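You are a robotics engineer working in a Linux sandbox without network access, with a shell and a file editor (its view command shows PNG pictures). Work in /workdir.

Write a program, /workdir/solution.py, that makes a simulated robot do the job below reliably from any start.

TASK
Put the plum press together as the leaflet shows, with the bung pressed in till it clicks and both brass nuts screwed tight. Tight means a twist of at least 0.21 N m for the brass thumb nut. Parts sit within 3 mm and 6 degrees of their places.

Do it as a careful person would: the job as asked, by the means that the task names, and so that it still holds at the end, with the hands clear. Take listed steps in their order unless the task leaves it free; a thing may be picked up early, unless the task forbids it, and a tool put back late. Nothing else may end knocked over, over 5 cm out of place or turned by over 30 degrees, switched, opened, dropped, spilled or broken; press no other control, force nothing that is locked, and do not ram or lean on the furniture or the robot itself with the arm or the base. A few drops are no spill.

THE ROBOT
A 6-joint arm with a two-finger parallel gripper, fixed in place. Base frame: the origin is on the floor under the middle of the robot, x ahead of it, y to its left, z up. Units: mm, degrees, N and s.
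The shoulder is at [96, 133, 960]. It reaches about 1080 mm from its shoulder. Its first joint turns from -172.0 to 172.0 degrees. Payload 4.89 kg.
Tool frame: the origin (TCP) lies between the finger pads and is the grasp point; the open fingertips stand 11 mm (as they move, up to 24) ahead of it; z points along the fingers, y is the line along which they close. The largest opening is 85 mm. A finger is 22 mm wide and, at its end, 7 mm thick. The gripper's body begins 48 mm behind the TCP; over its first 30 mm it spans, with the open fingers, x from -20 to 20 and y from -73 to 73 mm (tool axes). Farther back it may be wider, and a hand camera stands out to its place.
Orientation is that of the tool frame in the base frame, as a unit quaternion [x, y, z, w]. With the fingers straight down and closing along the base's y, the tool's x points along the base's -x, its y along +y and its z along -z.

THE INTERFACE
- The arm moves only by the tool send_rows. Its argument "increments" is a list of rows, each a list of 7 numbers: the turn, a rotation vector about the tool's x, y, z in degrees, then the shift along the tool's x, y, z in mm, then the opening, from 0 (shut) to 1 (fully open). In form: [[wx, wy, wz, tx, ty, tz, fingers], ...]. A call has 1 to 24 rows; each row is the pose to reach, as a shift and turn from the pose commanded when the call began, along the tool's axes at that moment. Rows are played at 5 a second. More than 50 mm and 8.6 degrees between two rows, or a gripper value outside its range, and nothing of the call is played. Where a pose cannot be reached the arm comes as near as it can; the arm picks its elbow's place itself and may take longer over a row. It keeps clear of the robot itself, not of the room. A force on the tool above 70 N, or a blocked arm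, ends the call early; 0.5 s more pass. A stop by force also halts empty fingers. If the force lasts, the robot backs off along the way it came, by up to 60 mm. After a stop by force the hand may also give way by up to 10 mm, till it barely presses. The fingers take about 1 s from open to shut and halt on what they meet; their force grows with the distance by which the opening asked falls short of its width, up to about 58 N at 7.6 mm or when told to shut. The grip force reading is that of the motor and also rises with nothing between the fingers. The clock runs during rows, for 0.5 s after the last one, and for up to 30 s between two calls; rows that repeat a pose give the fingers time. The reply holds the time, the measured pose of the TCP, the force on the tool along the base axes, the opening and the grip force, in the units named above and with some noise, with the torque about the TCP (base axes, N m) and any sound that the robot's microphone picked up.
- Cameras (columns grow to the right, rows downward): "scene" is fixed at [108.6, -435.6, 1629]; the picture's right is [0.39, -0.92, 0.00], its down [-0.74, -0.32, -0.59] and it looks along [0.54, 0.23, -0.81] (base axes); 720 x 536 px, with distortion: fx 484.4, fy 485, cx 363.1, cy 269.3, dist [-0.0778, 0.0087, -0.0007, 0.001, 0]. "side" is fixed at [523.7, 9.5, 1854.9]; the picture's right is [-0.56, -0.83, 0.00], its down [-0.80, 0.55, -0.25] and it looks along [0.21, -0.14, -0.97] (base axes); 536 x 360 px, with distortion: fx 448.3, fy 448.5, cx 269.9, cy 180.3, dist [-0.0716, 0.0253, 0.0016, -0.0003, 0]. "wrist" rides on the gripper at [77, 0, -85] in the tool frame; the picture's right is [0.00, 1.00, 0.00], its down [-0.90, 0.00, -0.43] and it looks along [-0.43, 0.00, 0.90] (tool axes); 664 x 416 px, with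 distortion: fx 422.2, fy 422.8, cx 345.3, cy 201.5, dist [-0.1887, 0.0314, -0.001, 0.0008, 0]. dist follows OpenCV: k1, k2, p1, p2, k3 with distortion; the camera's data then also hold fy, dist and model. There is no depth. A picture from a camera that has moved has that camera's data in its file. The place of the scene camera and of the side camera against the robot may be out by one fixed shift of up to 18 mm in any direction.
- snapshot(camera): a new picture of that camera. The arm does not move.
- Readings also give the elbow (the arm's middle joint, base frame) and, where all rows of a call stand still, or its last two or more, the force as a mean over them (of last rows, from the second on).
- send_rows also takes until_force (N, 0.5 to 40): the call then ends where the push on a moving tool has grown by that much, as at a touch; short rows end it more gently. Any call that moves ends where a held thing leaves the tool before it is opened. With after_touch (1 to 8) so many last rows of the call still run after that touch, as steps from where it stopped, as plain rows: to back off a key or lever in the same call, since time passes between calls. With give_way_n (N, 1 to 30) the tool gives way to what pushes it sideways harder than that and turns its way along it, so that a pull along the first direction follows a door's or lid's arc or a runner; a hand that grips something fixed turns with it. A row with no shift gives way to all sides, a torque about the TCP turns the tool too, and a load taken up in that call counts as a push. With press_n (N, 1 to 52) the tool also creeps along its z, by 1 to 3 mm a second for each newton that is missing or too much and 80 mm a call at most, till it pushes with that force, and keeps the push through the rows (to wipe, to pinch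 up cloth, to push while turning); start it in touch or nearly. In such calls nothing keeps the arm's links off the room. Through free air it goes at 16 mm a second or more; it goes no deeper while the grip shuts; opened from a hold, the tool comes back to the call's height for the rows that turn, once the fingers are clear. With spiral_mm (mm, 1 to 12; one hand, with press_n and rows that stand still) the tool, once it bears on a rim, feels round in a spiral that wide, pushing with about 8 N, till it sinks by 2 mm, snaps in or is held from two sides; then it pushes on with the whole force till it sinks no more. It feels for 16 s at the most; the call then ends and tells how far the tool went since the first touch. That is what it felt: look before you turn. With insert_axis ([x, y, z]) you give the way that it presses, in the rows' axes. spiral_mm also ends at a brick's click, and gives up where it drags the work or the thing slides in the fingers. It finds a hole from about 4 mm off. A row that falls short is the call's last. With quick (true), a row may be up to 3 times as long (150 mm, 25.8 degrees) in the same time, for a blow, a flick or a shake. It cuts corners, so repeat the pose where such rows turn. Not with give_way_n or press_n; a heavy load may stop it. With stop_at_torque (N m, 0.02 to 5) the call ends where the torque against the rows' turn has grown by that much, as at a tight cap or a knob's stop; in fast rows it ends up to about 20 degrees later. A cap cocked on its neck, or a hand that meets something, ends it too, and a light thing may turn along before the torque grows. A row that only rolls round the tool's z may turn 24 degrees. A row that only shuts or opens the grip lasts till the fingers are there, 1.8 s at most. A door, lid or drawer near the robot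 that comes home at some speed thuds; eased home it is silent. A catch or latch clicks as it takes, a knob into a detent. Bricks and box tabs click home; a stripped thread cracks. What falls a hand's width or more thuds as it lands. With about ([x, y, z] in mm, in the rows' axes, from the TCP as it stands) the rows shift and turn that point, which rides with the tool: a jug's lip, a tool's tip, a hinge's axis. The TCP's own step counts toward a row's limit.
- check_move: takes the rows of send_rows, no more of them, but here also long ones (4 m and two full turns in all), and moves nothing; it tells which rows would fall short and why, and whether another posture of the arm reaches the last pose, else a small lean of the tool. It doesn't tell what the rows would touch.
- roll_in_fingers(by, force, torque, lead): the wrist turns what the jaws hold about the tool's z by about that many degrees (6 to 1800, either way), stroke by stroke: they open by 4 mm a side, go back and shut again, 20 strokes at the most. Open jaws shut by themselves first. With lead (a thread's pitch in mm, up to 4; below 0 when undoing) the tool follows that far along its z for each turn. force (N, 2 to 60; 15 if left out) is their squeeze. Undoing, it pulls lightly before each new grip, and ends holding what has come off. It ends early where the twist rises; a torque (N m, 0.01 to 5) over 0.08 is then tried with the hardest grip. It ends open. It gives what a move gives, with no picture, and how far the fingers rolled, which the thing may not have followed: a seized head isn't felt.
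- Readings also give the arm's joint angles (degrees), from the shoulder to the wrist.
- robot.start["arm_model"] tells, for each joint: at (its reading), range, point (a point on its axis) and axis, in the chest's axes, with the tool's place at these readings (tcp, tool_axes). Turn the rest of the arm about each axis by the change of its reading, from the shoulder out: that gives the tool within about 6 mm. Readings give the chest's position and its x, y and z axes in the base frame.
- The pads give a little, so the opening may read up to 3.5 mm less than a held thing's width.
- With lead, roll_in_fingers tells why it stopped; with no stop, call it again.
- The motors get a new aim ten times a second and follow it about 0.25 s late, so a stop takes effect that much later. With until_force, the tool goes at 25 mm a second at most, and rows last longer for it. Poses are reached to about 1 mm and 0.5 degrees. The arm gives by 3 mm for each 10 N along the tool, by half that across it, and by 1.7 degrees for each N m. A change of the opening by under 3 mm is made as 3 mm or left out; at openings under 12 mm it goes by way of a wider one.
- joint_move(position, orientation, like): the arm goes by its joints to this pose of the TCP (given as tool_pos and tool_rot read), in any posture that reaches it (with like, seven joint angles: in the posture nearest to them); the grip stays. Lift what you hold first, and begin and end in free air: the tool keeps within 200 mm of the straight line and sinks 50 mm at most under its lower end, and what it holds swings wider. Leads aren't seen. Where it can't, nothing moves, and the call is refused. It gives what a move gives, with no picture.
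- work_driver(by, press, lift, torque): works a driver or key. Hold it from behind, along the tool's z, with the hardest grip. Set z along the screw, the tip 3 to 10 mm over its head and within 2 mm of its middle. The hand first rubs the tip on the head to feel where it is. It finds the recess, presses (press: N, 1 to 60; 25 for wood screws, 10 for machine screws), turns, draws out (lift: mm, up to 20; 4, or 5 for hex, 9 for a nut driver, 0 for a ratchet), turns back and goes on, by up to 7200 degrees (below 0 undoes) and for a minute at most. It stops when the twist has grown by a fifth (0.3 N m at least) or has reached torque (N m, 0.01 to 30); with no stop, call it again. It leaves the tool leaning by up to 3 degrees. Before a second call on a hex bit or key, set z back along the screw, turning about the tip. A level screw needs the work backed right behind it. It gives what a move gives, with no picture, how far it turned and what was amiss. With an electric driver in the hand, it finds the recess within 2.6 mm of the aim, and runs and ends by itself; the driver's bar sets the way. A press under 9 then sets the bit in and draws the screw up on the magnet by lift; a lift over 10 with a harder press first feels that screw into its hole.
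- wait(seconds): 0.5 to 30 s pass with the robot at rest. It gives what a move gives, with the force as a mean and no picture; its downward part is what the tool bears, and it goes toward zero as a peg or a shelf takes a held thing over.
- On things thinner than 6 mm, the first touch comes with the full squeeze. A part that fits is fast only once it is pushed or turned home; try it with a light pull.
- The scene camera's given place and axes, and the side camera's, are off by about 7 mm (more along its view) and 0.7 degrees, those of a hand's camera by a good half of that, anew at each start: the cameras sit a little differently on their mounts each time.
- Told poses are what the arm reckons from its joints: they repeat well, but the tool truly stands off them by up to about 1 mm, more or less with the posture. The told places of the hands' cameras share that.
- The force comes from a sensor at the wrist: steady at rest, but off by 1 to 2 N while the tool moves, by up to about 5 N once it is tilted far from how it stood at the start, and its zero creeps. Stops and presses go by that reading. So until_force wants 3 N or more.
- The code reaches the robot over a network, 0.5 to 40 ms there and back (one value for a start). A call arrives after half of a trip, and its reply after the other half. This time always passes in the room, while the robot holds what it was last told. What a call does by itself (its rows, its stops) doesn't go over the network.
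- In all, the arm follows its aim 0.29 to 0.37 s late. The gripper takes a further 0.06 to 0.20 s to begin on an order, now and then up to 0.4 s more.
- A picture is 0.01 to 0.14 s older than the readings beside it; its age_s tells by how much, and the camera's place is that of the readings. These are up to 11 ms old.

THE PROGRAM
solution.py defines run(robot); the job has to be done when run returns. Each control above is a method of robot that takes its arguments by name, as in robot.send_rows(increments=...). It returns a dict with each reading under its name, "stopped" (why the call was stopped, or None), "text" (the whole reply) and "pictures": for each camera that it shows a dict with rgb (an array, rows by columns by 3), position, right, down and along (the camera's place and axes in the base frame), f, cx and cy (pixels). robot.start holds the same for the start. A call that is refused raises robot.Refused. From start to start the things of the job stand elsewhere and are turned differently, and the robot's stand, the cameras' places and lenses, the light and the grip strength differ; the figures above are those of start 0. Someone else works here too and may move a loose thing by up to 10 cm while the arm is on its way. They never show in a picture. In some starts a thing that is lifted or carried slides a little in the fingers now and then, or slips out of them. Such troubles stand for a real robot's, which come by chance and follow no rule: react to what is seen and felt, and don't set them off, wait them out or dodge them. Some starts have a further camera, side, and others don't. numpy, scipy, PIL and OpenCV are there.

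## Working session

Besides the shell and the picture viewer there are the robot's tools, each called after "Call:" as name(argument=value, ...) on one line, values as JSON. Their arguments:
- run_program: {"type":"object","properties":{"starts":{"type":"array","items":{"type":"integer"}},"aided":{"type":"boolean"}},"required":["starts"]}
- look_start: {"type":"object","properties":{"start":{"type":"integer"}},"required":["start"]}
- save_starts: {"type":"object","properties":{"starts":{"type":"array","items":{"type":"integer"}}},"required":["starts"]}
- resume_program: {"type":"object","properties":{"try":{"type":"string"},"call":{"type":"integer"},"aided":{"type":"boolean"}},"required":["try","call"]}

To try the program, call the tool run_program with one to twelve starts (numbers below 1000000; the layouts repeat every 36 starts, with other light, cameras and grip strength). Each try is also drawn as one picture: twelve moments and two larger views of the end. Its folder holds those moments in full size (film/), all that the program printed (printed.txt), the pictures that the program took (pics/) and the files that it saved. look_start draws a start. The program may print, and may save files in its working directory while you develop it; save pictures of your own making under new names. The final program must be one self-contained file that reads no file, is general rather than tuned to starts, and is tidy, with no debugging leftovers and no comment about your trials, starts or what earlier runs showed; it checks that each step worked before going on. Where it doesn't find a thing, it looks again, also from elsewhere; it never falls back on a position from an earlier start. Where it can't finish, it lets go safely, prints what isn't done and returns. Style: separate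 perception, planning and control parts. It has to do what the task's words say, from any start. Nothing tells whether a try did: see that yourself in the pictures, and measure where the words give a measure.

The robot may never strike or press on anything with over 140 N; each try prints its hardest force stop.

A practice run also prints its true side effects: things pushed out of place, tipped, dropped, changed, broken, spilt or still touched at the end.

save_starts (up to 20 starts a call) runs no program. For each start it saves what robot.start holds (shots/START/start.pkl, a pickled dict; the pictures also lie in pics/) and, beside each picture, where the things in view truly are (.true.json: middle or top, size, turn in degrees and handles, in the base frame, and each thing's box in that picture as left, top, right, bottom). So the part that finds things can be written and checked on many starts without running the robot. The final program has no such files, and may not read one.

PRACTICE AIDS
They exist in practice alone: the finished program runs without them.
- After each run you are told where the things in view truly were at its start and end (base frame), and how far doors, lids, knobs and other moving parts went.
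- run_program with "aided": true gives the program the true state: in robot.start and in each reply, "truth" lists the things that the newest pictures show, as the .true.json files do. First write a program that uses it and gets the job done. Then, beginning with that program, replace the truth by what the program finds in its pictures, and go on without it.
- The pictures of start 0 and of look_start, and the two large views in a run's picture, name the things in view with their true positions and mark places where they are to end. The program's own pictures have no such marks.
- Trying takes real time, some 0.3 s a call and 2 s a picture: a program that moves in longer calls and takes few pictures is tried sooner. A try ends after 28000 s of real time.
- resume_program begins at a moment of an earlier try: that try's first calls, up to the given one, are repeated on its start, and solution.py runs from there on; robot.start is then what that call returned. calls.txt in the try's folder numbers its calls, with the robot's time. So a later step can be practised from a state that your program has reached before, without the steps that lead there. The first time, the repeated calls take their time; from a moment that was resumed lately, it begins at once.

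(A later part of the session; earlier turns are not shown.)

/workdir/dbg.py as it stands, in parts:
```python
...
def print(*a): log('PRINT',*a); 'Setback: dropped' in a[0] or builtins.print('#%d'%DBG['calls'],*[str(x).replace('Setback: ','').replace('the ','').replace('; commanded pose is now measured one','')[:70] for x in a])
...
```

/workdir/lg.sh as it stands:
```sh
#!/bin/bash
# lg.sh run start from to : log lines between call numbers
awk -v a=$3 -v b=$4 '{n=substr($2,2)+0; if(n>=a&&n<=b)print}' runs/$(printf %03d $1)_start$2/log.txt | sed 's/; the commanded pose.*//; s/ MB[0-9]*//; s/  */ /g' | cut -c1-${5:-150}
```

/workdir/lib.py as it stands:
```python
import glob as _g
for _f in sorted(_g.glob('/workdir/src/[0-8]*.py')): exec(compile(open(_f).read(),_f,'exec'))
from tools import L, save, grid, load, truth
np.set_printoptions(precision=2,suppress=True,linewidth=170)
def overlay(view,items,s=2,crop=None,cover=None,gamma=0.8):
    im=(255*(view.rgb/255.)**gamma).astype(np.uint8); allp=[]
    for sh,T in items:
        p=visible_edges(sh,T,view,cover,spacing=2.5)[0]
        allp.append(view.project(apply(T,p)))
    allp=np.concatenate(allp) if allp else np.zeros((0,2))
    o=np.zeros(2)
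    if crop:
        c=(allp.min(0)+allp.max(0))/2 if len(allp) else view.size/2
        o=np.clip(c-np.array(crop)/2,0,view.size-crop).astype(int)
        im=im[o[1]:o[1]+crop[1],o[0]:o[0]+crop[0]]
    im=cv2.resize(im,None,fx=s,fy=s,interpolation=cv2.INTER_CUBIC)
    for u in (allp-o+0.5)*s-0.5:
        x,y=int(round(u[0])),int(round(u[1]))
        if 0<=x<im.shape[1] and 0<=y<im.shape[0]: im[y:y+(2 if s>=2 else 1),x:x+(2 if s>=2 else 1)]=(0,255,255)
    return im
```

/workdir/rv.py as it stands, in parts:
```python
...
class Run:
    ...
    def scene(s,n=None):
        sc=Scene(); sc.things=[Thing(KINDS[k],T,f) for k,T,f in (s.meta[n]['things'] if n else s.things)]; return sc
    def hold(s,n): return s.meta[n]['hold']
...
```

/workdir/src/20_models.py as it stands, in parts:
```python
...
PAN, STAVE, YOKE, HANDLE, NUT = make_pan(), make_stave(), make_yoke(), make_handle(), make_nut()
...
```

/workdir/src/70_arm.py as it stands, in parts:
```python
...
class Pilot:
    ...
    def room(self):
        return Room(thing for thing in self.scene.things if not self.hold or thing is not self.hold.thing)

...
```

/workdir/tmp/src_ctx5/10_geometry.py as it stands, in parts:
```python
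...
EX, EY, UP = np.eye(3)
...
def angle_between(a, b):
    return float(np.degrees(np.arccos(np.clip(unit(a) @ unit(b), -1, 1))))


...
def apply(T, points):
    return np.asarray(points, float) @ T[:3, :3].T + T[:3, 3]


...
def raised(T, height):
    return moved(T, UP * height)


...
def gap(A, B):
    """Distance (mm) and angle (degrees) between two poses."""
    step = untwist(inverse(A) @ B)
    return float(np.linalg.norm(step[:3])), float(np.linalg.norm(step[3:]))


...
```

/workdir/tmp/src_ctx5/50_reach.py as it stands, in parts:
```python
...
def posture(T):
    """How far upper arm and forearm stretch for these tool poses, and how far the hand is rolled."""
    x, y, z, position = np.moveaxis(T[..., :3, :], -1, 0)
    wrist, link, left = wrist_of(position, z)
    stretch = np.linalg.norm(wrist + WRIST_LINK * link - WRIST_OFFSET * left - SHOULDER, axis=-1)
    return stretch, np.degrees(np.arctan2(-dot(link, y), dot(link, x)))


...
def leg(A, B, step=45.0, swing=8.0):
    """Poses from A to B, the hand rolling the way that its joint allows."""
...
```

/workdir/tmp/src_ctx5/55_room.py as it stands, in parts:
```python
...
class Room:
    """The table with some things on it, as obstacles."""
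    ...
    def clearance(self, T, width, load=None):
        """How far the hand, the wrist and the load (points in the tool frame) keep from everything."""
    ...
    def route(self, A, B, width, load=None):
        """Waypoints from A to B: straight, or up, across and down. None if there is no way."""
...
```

```bash
cd /workdir; export OMP_NUM_THREADS=1; ./lg.sh 19 35 432 516 120 | grep -E "pan v" | cut -d' ' -f3- | awk 'NR<40' | cut -c1-60 | paste - - ; for d in runs/01[789]_*; do echo -n "${d:5} "; awk '/PLAN nut/{f=/final|seat [0-9]/; if(f){match($0,/lean [0-9]+\/[0-9]+/); l=substr($0,RSTART+5,RLENGTH-5)}} /tighten|PLAN handle/{f=0} f&&/touch/{match($0,/\[[^]]*\]/); n=split(substr($0,RSTART+1,RLENGTH-2),a," "); printf "%s:%.1f ",l,a[n]-3; f=0}' $d/log.txt; echo; done | grep ":"; python rv.py 19 35 435 494 513 515 517 519 -g 3 -o a
```

```text
#432 pan v 432 0.51 n951 [ 0.2 -0.1] -0.4	#435 pan v 435 0.49 n1011 [ 0. -0.4] 0.1
#443 pan v 443 0.50 n1010 [0.2 1.8] -0.6	#452 pan v 452 0.50 n1003 [0.1 1.1] -0.5
#461 pan v 461 0.53 n950 [0.7 2.9] -1.2	#467 pan v 463,465,467 0.53 n2084 [0.7 3. ] -1.3
#470 pan v 470 0.53 n976 [-0.1 -0. ] 0.0	pan v 479 0.53 n968 [-2.2 0.1] -1.0
pan v 481,483,485 0.47 n1982 [-2.7 0.1] -1.1	pan v 494 0.51 n976 [-1.8 -2.8] 0.5
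pan v 496,498,500 0.50 n1989 [-2.1 -3.2] 0.4	pan v 513 0.06 n930 [0.3 1.2] 0.5
017_start0 1/0:0.1 1/0:6.8 
017_start1 2/0:-0.5 
017_start4 1/0:1.4 0/0:0.4 
017_start5 0/0:0.7 0/0:0.2 
017_start6 1/0:0.5 2/0:-0.2 
017_start7 2/0:9.8 2/2:9.7 15/15:7.3 
017_start9 1/0:0.9 5/30:1.1 
018_start10 10/15:0.8 45/47:6.2 
018_start11 6/30:0.3 
018_start19 45/45:2.1 1/0:0.0 
018_start23 1/0:0.5 1/0:0.3 
018_start24 1/0:0.4 1/0:0.1 
018_start3 1/0:0.2 
018_start7 2/0:9.9 2/2:9.9 15/15:-0.2 
019_start27 45/45:1.6 2/0:0.1 
019_start28 2/0:0.4 1/0:0.1 
019_start30 14/30:0.1 1/0:4.6 
019_start35 45/45:2.7 43/42:2.7 
```

View /workdir/tmp/a.png

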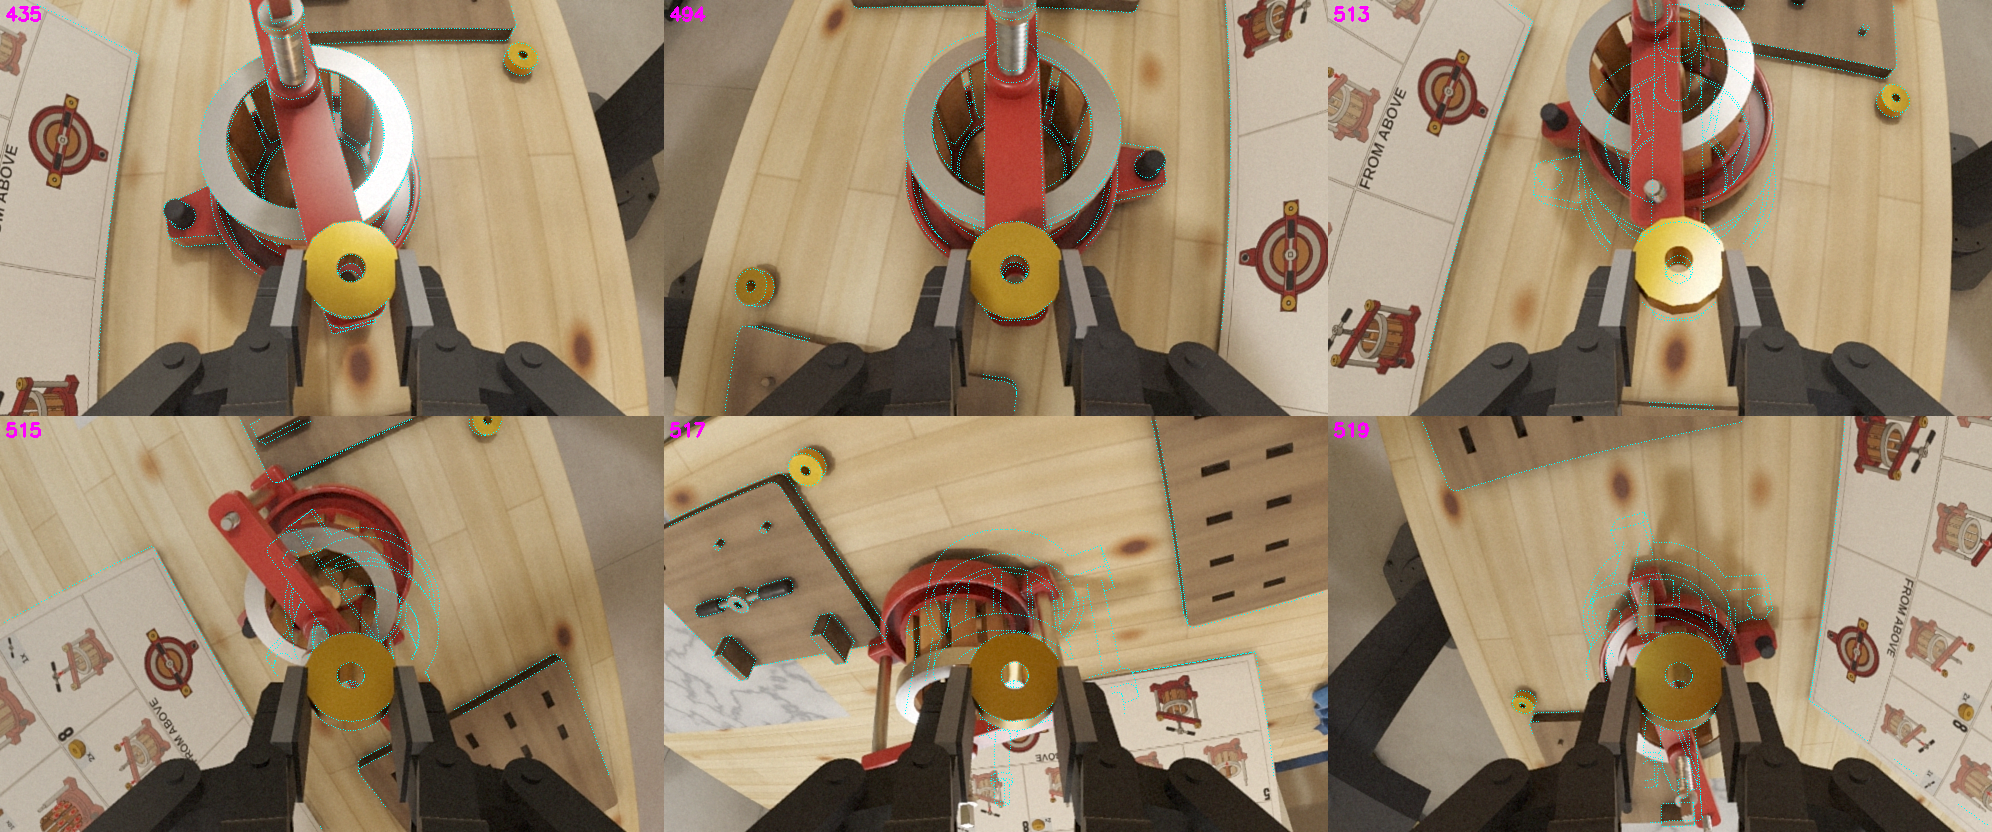

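```bash
cd /workdir; export OMP_NUM_THREADS=1; sed -n '503,514p' runs/019_start35/calls.txt | tr '\n' ';'; python - <<'E'
from rv import *
r=Run(19,35); sc=r.scene(513); h=r.hold(513); t=sc.things[h[0]]; room=Room(o for o in sc.things if o is not t)
load=apply(h[1],NUT.sketch)
B=r.meta[513]['tool']; A=raised(r.meta[494]['tool'],24); A[:2,3]=(635.5,-383.1)
print(A[:3,3],B[:3,3],posture(A)[1],posture(B)[1],gap(A,B))
way=room.route(A,B,26.8,load); print([T[:3,3] for T in way])
for P,Q in zip((A,*way),way):
    L=leg(P,Q); print(len(L),[ (round(room.clearance(T,26.8,load)),round(angle_between(T[:3,2],-UP)),round(float(posture(T)[1]))) for T in L][::2])
E
```

```text
503 1081.6 s send_rows;504 1082.8 s send_rows;505 1087.9 s send_rows;506 1089.0 s send_rows;507 1089.9 s send_rows;508 1091.0 s send_rows;509 1091.9 s send_rows;510 1092.8 s send_rows;511 1099.7 s send_rows;512 1102.2 s send_rows;513 1102.2 s snapshot;514 1104.8 s send_rows;[ 635.5 -383.1  955.2] [ 760.6 -199.2  956.2] 62.15653390402043 -63.600869691196785 (222.41901897095042, 178.98106543318272)
[array([ 635.5, -383.1, 1006.2]), array([ 760.6, -199.2, 1006.2]), array([ 760.6, -199.2,  956.2])]
2 [(28, 41, 62)]
27 [(28, 39, 57), (28, 34, 48), (28, 29, 39), (28, 23, 30), (28, 16, 20), (28, 9, 11), (23, 2, 2), (21, 6, -8), (24, 13, -17), (28, 20, -26), (28, 26, -36), (28, 32, -45), (28, 37, -54), (28, 41, -64)]
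2 [(28, 41, -64)]
```

```bash
cd /workdir; wc -l src/*.py; cat mk.sh; cat dbg.py; cat ed.py; cat lg.sh
```

```text
    20 src/00_head.py
   236 src/10_geometry.py
   146 src/20_models.py
   369 src/30_vision.py
   239 src/40_scene.py
    78 src/50_reach.py
    99 src/55_room.py
   279 src/60_grasps.py
   172 src/70_arm.py
   197 src/75_survey.py
   131 src/80_work.py
   164 src/85_steps.py
     9 src/90_main.py
  2139 total
#!/bin/bash
# ./mk.sh [extra.py]: debug build; ./mk.sh final: clean build
cd /workdir
join() { python - "$@" <<'PY'
import sys
print("\n\n\n".join(open(f).read().strip("\n") for f in sys.argv[1:]))
PY
}
if [ "$1" = final ]; then join src/*.py > solution.py; else join src/*.py dbg.py "$@" > solution.py; fi
python -m pyflakes solution.py 2>/dev/null | head; python -c "import ast;ast.parse(open('solution.py').read())"

import pickle, time, traceback, builtins
np.set_printoptions(precision=1,suppress=True,linewidth=200)
DBG=dict(meta=[],arm=None,scenes=[],scene=None,calls=0,pilot=None)
LOG=open('log.txt','w')
import resource
def now(): return '%6.1f #%d'%(DBG['arm'].reply['t'],DBG['calls']) if DBG['arm'] else ''
def rss(): return 'MB%d'%(resource.getrusage(0).ru_maxrss//1024)
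def log(*a): builtins.print(now(),*a,file=LOG,flush=True)
def print(*a): log('PRINT',*a); 'Setback: dropped' in a[0] or builtins.print('#%d'%DBG['calls'],*[str(x).replace('Setback: ','').replace('the ','').replace('; commanded pose is now measured one','')[:70] for x in a])
def desc(f): return '(%.2f n%d %s y%.0f t%.0f)'%(f.score,f.count,' '.join('%.1f'%x for x in f.pose[:3,3]),yaw_of(f.pose),tilt_of(f.pose)) if f.pose is not None else 'none'
def wrapm(owner,name,after,before=None):
    old=getattr(owner,name) if not isinstance(owner,dict) else owner[name]
    def new(*a,**k):
        if before: before(*a,**k)
        t0=time.process_time(); r=old(*a,**k)
        if after: after(r,time.process_time()-t0,*a,**k)
        return r
    if isinstance(owner,dict): owner[name]=new
    else: setattr(owner,name,new)
G=globals()
class Counting:
    def __init__(s,robot): s._r=robot
    def __getattr__(s,n):
        f=getattr(s._r,n)
        if n not in ('send_rows','snapshot','wait','roll_in_fingers','joint_move','check_move'): return f
        def g(*a,**k):
            if 'open' in DBG:
                o=DBG.pop('open')
                for row in k['increments'][-3:]: row[6]=o
            DBG['calls']+=1; r=f(*a,**k)
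            x=[l for l in r['text'].split('\n') if l.lower().startswith(('heard','the tool went')) ]
            if r.get('stopped') and 'as much as was asked' not in r['stopped'] or x: log('   !',str(r.get('stopped'))[:110],x)
            return r
        return g
wrapm(Arm,'__init__',lambda r,dt,s,robot:(DBG.update(arm=s),setattr(s,'robot',Counting(robot))))
wrapm(Pilot,'__init__',lambda r,dt,s,arm,scene:DBG.update(pilot=s,scene=scene))
def snap_scene(): return [(t.kind.name,t.pose.copy(),t.fitted) for t in DBG['scene'].things]
def _look(v,dt,s):
    h=DBG['pilot'].hold
    v.index=DBG['calls']; DBG['meta'].append(dict(call=DBG['calls'],tool=v.tool,width=s.width,mount=s.mount,t=s.reply['t'],told=v.told,things=snap_scene(),hold=h and (DBG['scene'].things.index(h.thing),h.pose,h.width)))
wrapm(Arm,'look',_look)
def idx(views): return ','.join(str(getattr(v,'index','f')) for v in views)
def _cand(r,dt,s,kind,views,*a,**k):
    out=r[:1]
    for f in r[1:]:
        if len(out)<3 and all(gap(f.pose,g.pose)[0]>8 or angle_between(f.pose[:3,2],g.pose[:3,2])>15 for g in out): out.append(f)
    log('cand',kind.name,'v',idx(views),*map(desc,out),'%.1fs'%dt,rss())
wrapm(Scene,'candidates',_cand)
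wrapm(Scene,'loaded_board',lambda r,dt,s,kind,views:log('board',kind.name,desc(r)))
wrapm(Scene,'check',lambda r,dt,s,t,views,*a,**k:log('check',t.kind.name,'v',idx(views[-3:]),'%.2f n%d'%(r.score,r.count),untwist(pose(-t.middle)@r.pose@inverse(t.pose)@pose(t.middle))))
wrapm(Scene,'check_pan',lambda r,dt,s,views,*a,**k:log('  pan v',idx(views[-3:]),'%.2f n%d'%(r.score,r.count),(r.pose-s.pan.pose)[:2,3],'%.1f'%wrap(yaw_of(r.pose)-yaw_of(s.pan.pose))))
wrapm(G,'calibrate',lambda r,dt,*a:log('calib',desc(r[0]),untwist(inverse(CAMERA_MOUNT)@r[1])))
def _held(r,dt,kind,in_tool,width,view,*a):
    P=shift(z=finger_reach(width)-8); log('  held',kind.name,'v',view.index,'%.2f n%d'%(r.score,r.count),untwist(inverse(P)@r.pose@inverse(in_tool)@P),'w%.1f'%width)
wrapm(G,'held_pose',_held)
def lean(T): return round(angle_between(T[:3,2],-UP))
def _plan(m,dt,scene,t,*a,**k):
    if m is None: return log('PLAN',t.kind.name,'none %.0fs'%dt)
    A,B=t.pose@m.grasp,m.target@m.grasp
    log('PLAN',t.kind.name,np.round(t.middle),'t%.0f'%tilt_of(t.pose),'final' if m.final else 'rest',np.round(apply(m.target,t.kind.shape.middle)),'w%.0f'%m.width,'lean %d/%d'%(lean(A),lean(B)),'acc %.1f/%.1f'%(m.taking.cost,m.leaving.cost),'%.0fs'%dt,rss())
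wrapm(G,'plan_move',_plan)
def _feel(r,dt,s,goal,*a,**k):
    if r: log('  touch',(s.pose-goal)[:3,3],'F',s.force)
wrapm(Arm,'feel',_feel)
wrapm(Arm,'press',lambda r,dt,s,force,*a,**k:log('  press',force,k or '',s.pose[:3,3],'F',s.force,'w',s.width))
wrapm(Arm,'grip',lambda r,dt,s,o:o==0 and log('  grip w',s.width,'F',s.force))
wrapm(Builder,'tighten',lambda r,dt,s,st,zero:log('  tighten',st.span,r,'z %.1f'%s.arm.pose[2,3],'zero',zero,'Q',DBG.pop('Q',None)),lambda s,st,zero:DBG.update(Q=[]))
wrapm(Arm,'play',lambda r,dt,s,*a,**k:'Q' in DBG and DBG['Q'].append(s.twist))
_run=run
def run(robot):
    try: _run(robot)
    except Exception: log(traceback.format_exc()); builtins.print(traceback.format_exc()[-600:])
    finally: pickle.dump(dict(meta=DBG['meta'],things=snap_scene()),open('meta.pkl','wb'))
    builtins.print('END',now(),'CPU %.0f'%time.process_time(),rss(),'fitted',sum(t.fitted for t in DBG['scene'].things))
INJECT=dict(bung=.3,stave=.09,hoop=.35,piston=.25,yoke=.3,nut=.18,handle=.25)
RATE=1.0
def _travel(s,goal,opening=None):
    if 'rng' not in DBG: DBG['rng']=np.random.default_rng(int(s.arm.robot.start['pictures']['scene']['rgb'].sum())%100000+SALT)
    rng=DBG['rng']
    if s.hold and gap(s.arm.aim,goal)[0]>60 and DBG.get('drops',0)<4 and rng.random()<RATE*INJECT[s.hold.thing.kind.name]:
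        arm=s.arm; way=s.room().route(arm.aim,goal,arm.width,apply(s.hold.pose,s.hold.thing.kind.shape.sketch))
        if way:
            DBG['drops']=DBG.get('drops',0)+1
            poses=[T for A,B in zip((arm.aim,*way),way) for T in leg(A,B)+[B]]; poses+=[poses[-1]]*3
            k=int(rng.integers(0,len(poses)-2)); poses=poses[:k+3]
            if len(poses)>24: arm.play_all(poses[:-24]); poses=poses[-24:]
            DBG['open']=(arm.width+9)/85; arm.play(poses); arm.grip(0)
            print('DROP',s.hold.thing.kind.name,np.round(apply(poses[-3]@s.hold.pose,s.hold.thing.kind.shape.middle)),'r%.0f'%np.linalg.norm((poses[-3]@s.hold.pose-s.scene.pan.pose)[:2,3]))
            raise Setback('dropped')
    return _travel0(s,goal,opening)
_travel0=Pilot.travel; Pilot.travel=_travel
SALT=1
def sub(f,a,b,n=1):
    import glob
    f=glob.glob(f'/workdir/src/{f}*')[0] if f[0].isdigit() else f
    s=open(f).read(); assert a in s,(f,a); open(f,'w').write(s.replace(a,b,n))
def between(f,a,b,new):
    import glob
    f=glob.glob(f'/workdir/src/{f}*')[0] if f[0].isdigit() else f
    s=open(f).read(); i=s.index(a); j=s.index(b,i+1) if b else len(s); open(f,'w').write(s[:i]+new+s[j:])
#!/bin/bash
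# lg.sh run start from to : log lines between call numbers
awk -v a=$3 -v b=$4 '{n=substr($2,2)+0; if(n>=a&&n<=b)print}' runs/$(printf %03d $1)_start$2/log.txt | sed 's/; the commanded pose.*//; s/ MB[0-9]*//; s/  */ /g' | cut -c1-${5:-150}
```

```bash
cd /workdir; cat src/00_head.py src/10_geometry.py src/20_models.py
```

```text
"""Put the plum press together."""

from contextlib import suppress
from dataclasses import dataclass
from functools import cached_property, lru_cache, reduce
from itertools import product

import cv2
import numpy as np
from scipy.spatial import cKDTree
from scipy.spatial.transform import Rotation


class Setback(Exception):
    """A step did not go as it should; it may be tried again."""


class DeadEnd(Exception):
    """The job cannot go on."""

# ======================================================================
# Geometry: rigid poses (4x4 matrices, mm) and polygon shapes
# ======================================================================

EX, EY, UP = np.eye(3)


def unit(v):
    v = np.asarray(v, float)
    return v / np.maximum(np.linalg.norm(v, axis=-1, keepdims=True), 1e-12)


def heading(degrees):
    return np.array([np.cos(np.radians(degrees)), np.sin(np.radians(degrees)), 0.0])


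def bearing(v):
    return float(np.degrees(np.arctan2(v[1], v[0])))


def wrap(degrees, period=360.0):
    return (degrees + period / 2) % period - period / 2


def steps(start, end, longest):
    """Even steps from start (left out) to end."""
    return np.linspace(start, end, int(abs(end - start) / longest) + 2)[1:]


def angle_between(a, b):
    return float(np.degrees(np.arccos(np.clip(unit(a) @ unit(b), -1, 1))))


def pose(position=(0, 0, 0), rotation=None):
    T = np.eye(4)
    T[:3, 3] = position
    if rotation is not None:
        T[:3, :3] = rotation
    return T


def shift(x=0.0, y=0.0, z=0.0):
    return pose((x, y, z))


def turn(axis, degrees):
    return pose(rotation=Rotation.from_rotvec(unit(axis) * np.radians(degrees)).as_matrix())


def frame(position, z, x):
    """The pose with this z axis whose x axis is as near to x as can be."""
    z = unit(z)
    y = unit(np.cross(z, x))
    return pose(position, np.column_stack([np.cross(y, z), y, z]))


def upright(position, yaw=0.0):
    return frame(position, UP, heading(yaw))


def twist(step):
    """The pose of a step [shift in mm, rotation vector in degrees]."""
    return pose(step[:3], Rotation.from_rotvec(np.radians(step[3:])).as_matrix())


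def untwist(T):
    return np.concatenate([T[:3, 3], np.degrees(Rotation.from_matrix(T[:3, :3]).as_rotvec())])


def inverse(T):
    return pose(-T[:3, :3].T @ T[:3, 3], T[:3, :3].T)


def apply(T, points):
    return np.asarray(points, float) @ T[:3, :3].T + T[:3, 3]


def apply_each(poses, point):
    return poses[..., :3, :3] @ point + poses[..., :3, 3]


def moved(T, offset):
    return pose(offset) @ T


def raised(T, height):
    return moved(T, UP * height)


def between(A, B, share):
    """The pose that lies this share of the straight way from A to B."""
    return A @ twist(untwist(inverse(A) @ B) * share)


def gap(A, B):
    """Distance (mm) and angle (degrees) between two poses."""
    step = untwist(inverse(A) @ B)
    return float(np.linalg.norm(step[:3])), float(np.linalg.norm(step[3:]))


def tilt_of(T):
    return angle_between(T[:3, 2], UP)


def yaw_of(T):
    return bearing(T[:3, 0])


class Shape:
    """Triangles, for hiding and touching, and edges, for matching with pictures.

    An edge is its two ends and the normals of the two faces that meet there.
    """

    def __init__(self, triangles, edges):
        self.triangles = np.asarray(triangles, float).reshape(-1, 3, 3)
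        self.edges = np.asarray(edges, float).reshape(-1, 4, 3)

    def __add__(self, other):
        return Shape(np.concatenate([self.triangles, other.triangles]),
                     np.concatenate([self.edges, other.edges]))

    def at(self, T):
        edges = self.edges @ T[:3, :3].T
        edges[:, :2] += T[:3, 3]
        return Shape(apply(T, self.triangles), edges)

    def unmarked(self):
        return Shape(self.triangles, [])

    @cached_property
    def cloud(self):
        """Points all over the surface, about 2 mm apart."""
        points = []
        for a, b, c in self.triangles:
            n, m = (int(np.linalg.norm(side) / 2.0) + 2 for side in (b - a, c - a))
            u, v = np.meshgrid(np.linspace(0, 1, n), np.linspace(0, 1, m))
            inside = u + v <= 1.0001
            points.append(a + u[inside, None] * (b - a) + v[inside, None] * (c - a))
        return thinned(np.concatenate(points), 1.5)

    @cached_property
    def sketch(self):
        """Points all over the surface, about 6 mm apart."""
        return thinned(self.cloud, 6.0)

    @cached_property
    def middle(self):
        corners = self.triangles.reshape(-1, 3)
        return (corners.min(axis=0) + corners.max(axis=0)) / 2

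    @cached_property
    def radius(self):
        return float(np.linalg.norm(self.triangles - self.middle, axis=2).max())

    @cached_property
    def feet(self):
        """A few points of the surface, the outermost among them, for laying the shape on the ground."""
        directions = np.stack(np.meshgrid(*[[-2, -1, 0, 1, 2]] * 3), -1).reshape(-1, 3) + 0.01
        corners = self.triangles.reshape(-1, 3)
        return np.concatenate([np.unique(corners[np.argmax(corners @ directions.T, axis=0)], axis=0),
                               thinned(self.cloud, self.radius / 2.5)])


def thinned(points, spacing):
    return points[np.unique(np.round(points / spacing), axis=0, return_index=True)[1]]


def join(shapes):
    return reduce(Shape.__add__, shapes)


def disc(centre, radius, step):
    """The points of a square grid within a circle."""
    line = np.arange(-(radius // step), radius // step + 1) * step
    grid = np.stack(np.meshgrid(line, line), -1).reshape(-1, 2)
    return grid[np.linalg.norm(grid, axis=1) <= radius] + np.asarray(centre)[:2]


def circle(radius, sides):
    a = np.arange(sides) * 2 * np.pi / sides
    return radius * np.column_stack([np.cos(a), np.sin(a)])


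def polygon(across_flats, corners, sides):
    """A regular polygon with a flat toward +x, given by `sides` points at even angles."""
    a = np.arange(sides) * 360.0 / sides
    return circle(1.0, sides) * (across_flats / 2 / np.cos(np.radians(wrap(a, 360.0 / corners))))[:, None]


def rectangle(length, width, corner=0.0):
    signs = np.array([[1, 1], [-1, 1], [-1, -1], [1, -1]])
    if not corner:
        return signs * [length / 2, width / 2]
    return np.array([s * [length / 2 - corner, width / 2 - corner] + corner * heading(90 * k + a)[:2]
                     for k, s in enumerate(signs) for a in (0, 30, 60, 90)])


def loft(sections):
    """The surface through (outline, z) sections that run from below, round the outside, to the top."""
    rings = np.array([np.column_stack([outline, np.full(len(outline), z)]) for outline, z in sections])
    a, b = rings[:-1], np.roll(rings[:-1], -1, axis=1)
    d, c = rings[1:], np.roll(rings[1:], -1, axis=1)
    normal = unit(np.cross(c - a, d - b))
    triangles = np.concatenate([np.stack([b, c, a], 2), np.stack([d, a, c], 2)]).reshape(-1, 3, 3)
    area = np.linalg.norm(np.cross(triangles[:, 1] - triangles[:, 0], triangles[:, 2] - triangles[:, 0]), axis=1)
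    level = np.stack([a, b, np.roll(normal, 1, axis=0), normal], 2)
    level = level if np.allclose(rings[0], rings[-1]) else level[1:]
    rising = np.stack([a, d, np.roll(normal, 1, axis=1), normal], 2)
    edges = np.concatenate([level.reshape(-1, 4, 3), rising.reshape(-1, 4, 3)])
    bent = np.sum(edges[:, 2] * edges[:, 3], axis=1) < 0.99999
    return Shape(triangles[area > 1e-6], edges[bent & (np.linalg.norm(edges[:, 1] - edges[:, 0], axis=1) > 1e-6)])


def lathe(profile, sides=32):
    return loft([(circle(r, sides), z) for r, z in profile])


def rod(radius, z0, z1, sides=24):
    return lathe([(0, z0), (radius, z0), (radius, z1), (0, z1)], sides)


def prism(outline, z0, z1):
    middle = np.zeros_like(outline) + np.mean(outline, axis=0)
    return loft([(middle, z0), (outline, z0), (outline, z1), (middle, z1)])


def box(length, width, z0, z1, corner=0.0):
    return prism(rectangle(length, width, corner), z0, z1)


def opening(outline, z):
    """The rim of a hole in a level face: edges without a surface."""
    a = np.column_stack([outline, np.full(len(outline), z)])
    up = np.tile(UP, (len(a), 1))
    return Shape([], np.stack([a, np.roll(a, -1, axis=0), up, 0 * up], 1))
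# ======================================================================
# The kit and the gripper: sizes and shapes, each in its own frame with z up as assembled
# ======================================================================

SLOT_COUNT, SLOT_RADIUS, SLOT_TOP, SLOT_FLOOR = 10, 47.0, 32.0, 18.5
SPOUT_HOLE = np.array([0.0, -98.0, 27.6])
POST_SPAN, POST_SHOULDER, POST_TOP = 90.0, 137.0, 166.0
STAVE_LENGTH = 85.0
BUNG_PROUD = 8.5
NUT_HOME, NUT_PROUD, NUT_PITCH = POST_SHOULDER + 21.5, 8.2, 1.25
TABLE, BOARD_TOP = 740.0, 16.0


def slot_pose(k):
    """Where the foot of stave k stands in the pan's frame."""
    return turn(UP, 360.0 * k / SLOT_COUNT) @ shift(0, SLOT_RADIUS, SLOT_FLOOR)


def make_pan():
    dish = lathe([(0, 2), (75.9, 2), (75.9, 30), (75.5, 30.9), (74.7, 31.2), (70.9, 31.2), (70.9, 8), (0, 8)], 60)
    ring = lathe([(57, 8), (57, SLOT_TOP), (38.4, SLOT_TOP), (38.4, 18.6), (0, 18.6)], 48)
    slots = join(opening(rectangle(22.4, 8.45), SLOT_TOP - SLOT_FLOOR).at(slot_pose(k)) for k in range(SLOT_COUNT))
    spout = (prism(np.array([[-12.8, -111.8], [12.8, -111.8], [20, -72], [-20, -72]]), 0, SPOUT_HOLE[2])
             + opening(circle(5.65, 20), 0).at(pose(SPOUT_HOLE)))
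    post = lathe([(6.9, 29), (6.9, POST_SHOULDER), (3.9, POST_SHOULDER), (3.9, POST_TOP - 1.2), (2.9, POST_TOP),
                  (0, POST_TOP)], 16).at(shift(POST_SPAN))
    side = post + box(33, 29.4, 1, 29.2).at(shift(88.5))
    return dish + ring + slots + spout + side + side.at(turn(UP, 180))


def make_stave():
    section = rectangle(22.05, 8.1, 1.3)
    return loft([(0 * section, 0), (section * [0.93, 0.8], 0), (section, 0.8), (section, STAVE_LENGTH - 0.8),
                 (section * [0.93, 0.8], STAVE_LENGTH), (0 * section, STAVE_LENGTH)])


def make_yoke():
    holes = join(opening(circle(4.4, 20), 13.5).at(shift(side * POST_SPAN)) for side in (-1, 1))
    screw = lathe([(11.4, 13.5), (11.4, 23), (5.7, 23), (5.7, 58), (7.9, 58), (7.9, 62), (0, 62)], 20)
    return box(209.7, 23.6, 0.3, 13.5, 6) + holes + screw + rod(5.7, -26, 0.3, 16) + box(7.8, 7.8, 62, 77.7)


def make_handle():
    socket, rim = polygon(8.6, 4, 24), circle(11.95, 24)
    hub = loft([(socket, -7.8), (rim, -7.8), (rim, 7.8), (socket, 7.8), (socket, -7.8)])
    arm = lathe([(3.85, 11), (3.85, 30.2), (5.7, 30.2), (7.6, 32), (7.6, 65.4), (5.7, 67.2), (0, 67.2)], 16)
    return hub + arm.at(turn(EY, 90)) + arm.at(turn(EY, -90))


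def make_nut():
    bore, head, collar = circle(4.0, 24), circle(14.05, 24), circle(9, 24)
    return loft([(bore, -8), (collar, -8), (collar, -3), (head, -3), (head, 8), (bore, 8), (bore, -8)])


PAN, STAVE, YOKE, HANDLE, NUT = make_pan(), make_stave(), make_yoke(), make_handle(), make_nut()
HOOP = lathe([(56.3, 0), (59, 0), (59, 17), (43.25, 17), (43.25, 14), (53, 14), (56.3, 0)], 60)
PISTON = lathe([(0, 0), (35.4, 0), (37.2, 1.8), (37.2, 12.3), (35.4, 14.1), (16.1, 14.1), (11, 24), (11, 80.5),
                (9.4, 82), (0, 82)], 36)
BUNG = lathe([(0, -10), (3.4, -10), (4.0, -9.6), (5.3, -6), (5.3, -0.3), (5.6, 0), (8.8, 0), (9.1, 0.3), (9.1, 2.9),
              (8.8, 3.2), (8.0, 3.2), (7.7, 3.5), (7.7, 18.4), (6.5, 19.6), (0, 19.6)], 24)

RACK_SLOTS = [shift(x, y, 4) for y in (-100, -50, 0, 50, 100) for x in (95, 40)]
RACK = box(270, 270, 0, BOARD_TOP, 8)
TRAY_HOLE, TRAY_YOKE = shift(75, -70, BOARD_TOP), shift(0, 70, 46)
TRAY = (box(240, 210, 0, BOARD_TOP, 8) + opening(circle(6.2, 20), 0).at(TRAY_HOLE)
        + join(box(16, 48, BOARD_TOP, 46).at(shift(x, 70)) for x in (-75, 75))
        + join(rod(3.2, BOARD_TOP, 26, 12).at(shift(*spot)) for spot in ((0, -5), (-85, -70), (-25, -70))))
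LEAFLET = box(428, 300, -3, 0).at(turn(EX, 55) @ shift(0, 150))


@dataclass(frozen=True, eq=False)
class Kind:
    """A sort of thing: how it looks, and how it may lie.

    period is the turn about its z that brings it onto itself, 0 for a round thing. rests are the (pitch, roll)
    it is usually found at, falls those it may have after a fall. score is what a fit must reach to be believed.
    depth is how far it sinks into its place, proud how far above that it may come to bear.
    """
    name: str
    shape: Shape
    tint: str
    period: float
    score: float
    rests: tuple = ((0, 0),)
    falls: tuple = ()
    depth: float = 0.0
    proud: float = 2.5


def attitudes(pitches, rolls=(0,)):
    return tuple((pitch, roll) for pitch in pitches for roll in rolls)


Pan = Kind("pan", PAN, "red", 360, 0.22)
Rack = Kind("rack", RACK, "walnut", 90, 0.22)
Tray = Kind("tray", TRAY, "walnut", 180, 0.22)
Leaflet = Kind("leaflet", LEAFLET, "paper", 360, 0.22)
Bung = Kind("bung", BUNG, "black", 0, 0.27, attitudes(range(0, 181, 20)), depth=9, proud=11)
Stave = Kind("stave", STAVE, "beech", 180, 0.28,
             falls=attitudes(range(0, 91, 10), (90,)) + attitudes(range(10, 91, 10)), depth=14)
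Hoop = Kind("hoop", HOOP, "steel", 0, 0.25, attitudes((0, 8, 15)), attitudes((22, 30, 40, 165, 180)), depth=14)
Piston = Kind("piston", PISTON, "beech", 0, 0.25, attitudes((0, 9, 18, 27)), attitudes((36, 45, 90, 100, 110)), depth=88)
Yoke = Kind("yoke", YOKE, "red", 180, 0.25, falls=attitudes((-14, 0, 14), range(0, 121, 20)), depth=29)
Handle = Kind("handle", HANDLE, "black", 180, 0.25, attitudes((0, 8), (0, 90)), attitudes((15, 25), (0, 90)), depth=16)
Nut = Kind("nut", NUT, "brass", 0, 0.3, attitudes(range(0, 181, 22)), depth=8)

PLACES = {Bung: [pose(SPOUT_HOLE) @ shift(z=1)],
          Stave: [slot_pose(k) for k in range(SLOT_COUNT)],
          Hoop: [shift(z=SLOT_FLOOR + STAVE_LENGTH - 14)],
          Piston: [shift(z=SLOT_FLOOR)],
          Yoke: [shift(z=POST_SHOULDER)],
          Nut: [shift(side * POST_SPAN, 0, NUT_HOME + NUT_PROUD) for side in (-1, 1)],
          Handle: [shift(z=POST_SHOULDER + 69.8)]}
BOARD_LOADS = {Rack: [(Stave, T) for T in RACK_SLOTS], Tray: [(Yoke, TRAY_YOKE)]}
HOLDERS = {Bung: [(Tray, TRAY_HOLE)], Stave: [(Rack, T) for T in RACK_SLOTS], Yoke: [(Tray, TRAY_YOKE)]}
LOOSE_PARTS = {Rack: [Hoop, Piston], Tray: [Handle, Nut, Nut, Bung]}

MAX_OPENING = 85.0
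CAMERA_MOUNT = frame([77, 0, -85], [-0.431, 0, 0.9023], EY)


def finger_reach(width):
    """How far the fingertips stand ahead of the TCP: they swing on links as they close."""
    return np.sqrt(57.5 ** 2 - (width / 2 - 5.7) ** 2) - 32.7


def gripper_boxes(width):
    """The hand as boxes (low corner, high corner) in the tool frame: six for the fingertips, six for their links."""
    tip, half = finger_reach(width), width / 2
    knuckle = 62 + 11 * width / MAX_OPENING
    finger = [((-11, half, tip - 38), (11, half + 7.2, tip)),
              ((-8, half, tip - 30), (8, half + 13.5, tip - 8)),
              ((-11, half, tip - 40), (11, half + 17, tip - 30)),
              ((-20, min(half, 10), -78), (20, half + 18, tip - 38)),
              ((-14, half, -78), (14, half + 33, tip - 42)),
              ((-14, half, -78), (14, (half + 33 + knuckle) / 2, tip - 54)),
              ((-20, 0, -95), (20, knuckle, -48))]
    both = [part for low, high in finger
            for part in ((low, high), ((low[0], -high[1], low[2]), (high[0], -low[1], high[2])))]
    body = [((-38, -42, -150), (38, 42, -78)), ((-45, -45, -300), (45, 45, -150)),
            ((30, -24, -125), (100, 24, -72)), ((-61, -22, -132), (-30, 22, -84))]
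    return np.array(both + body, float)


def box_corners(boxes):
    return boxes[:, np.indices((2, 2, 2)).reshape(3, 8).T, np.arange(3)]
```

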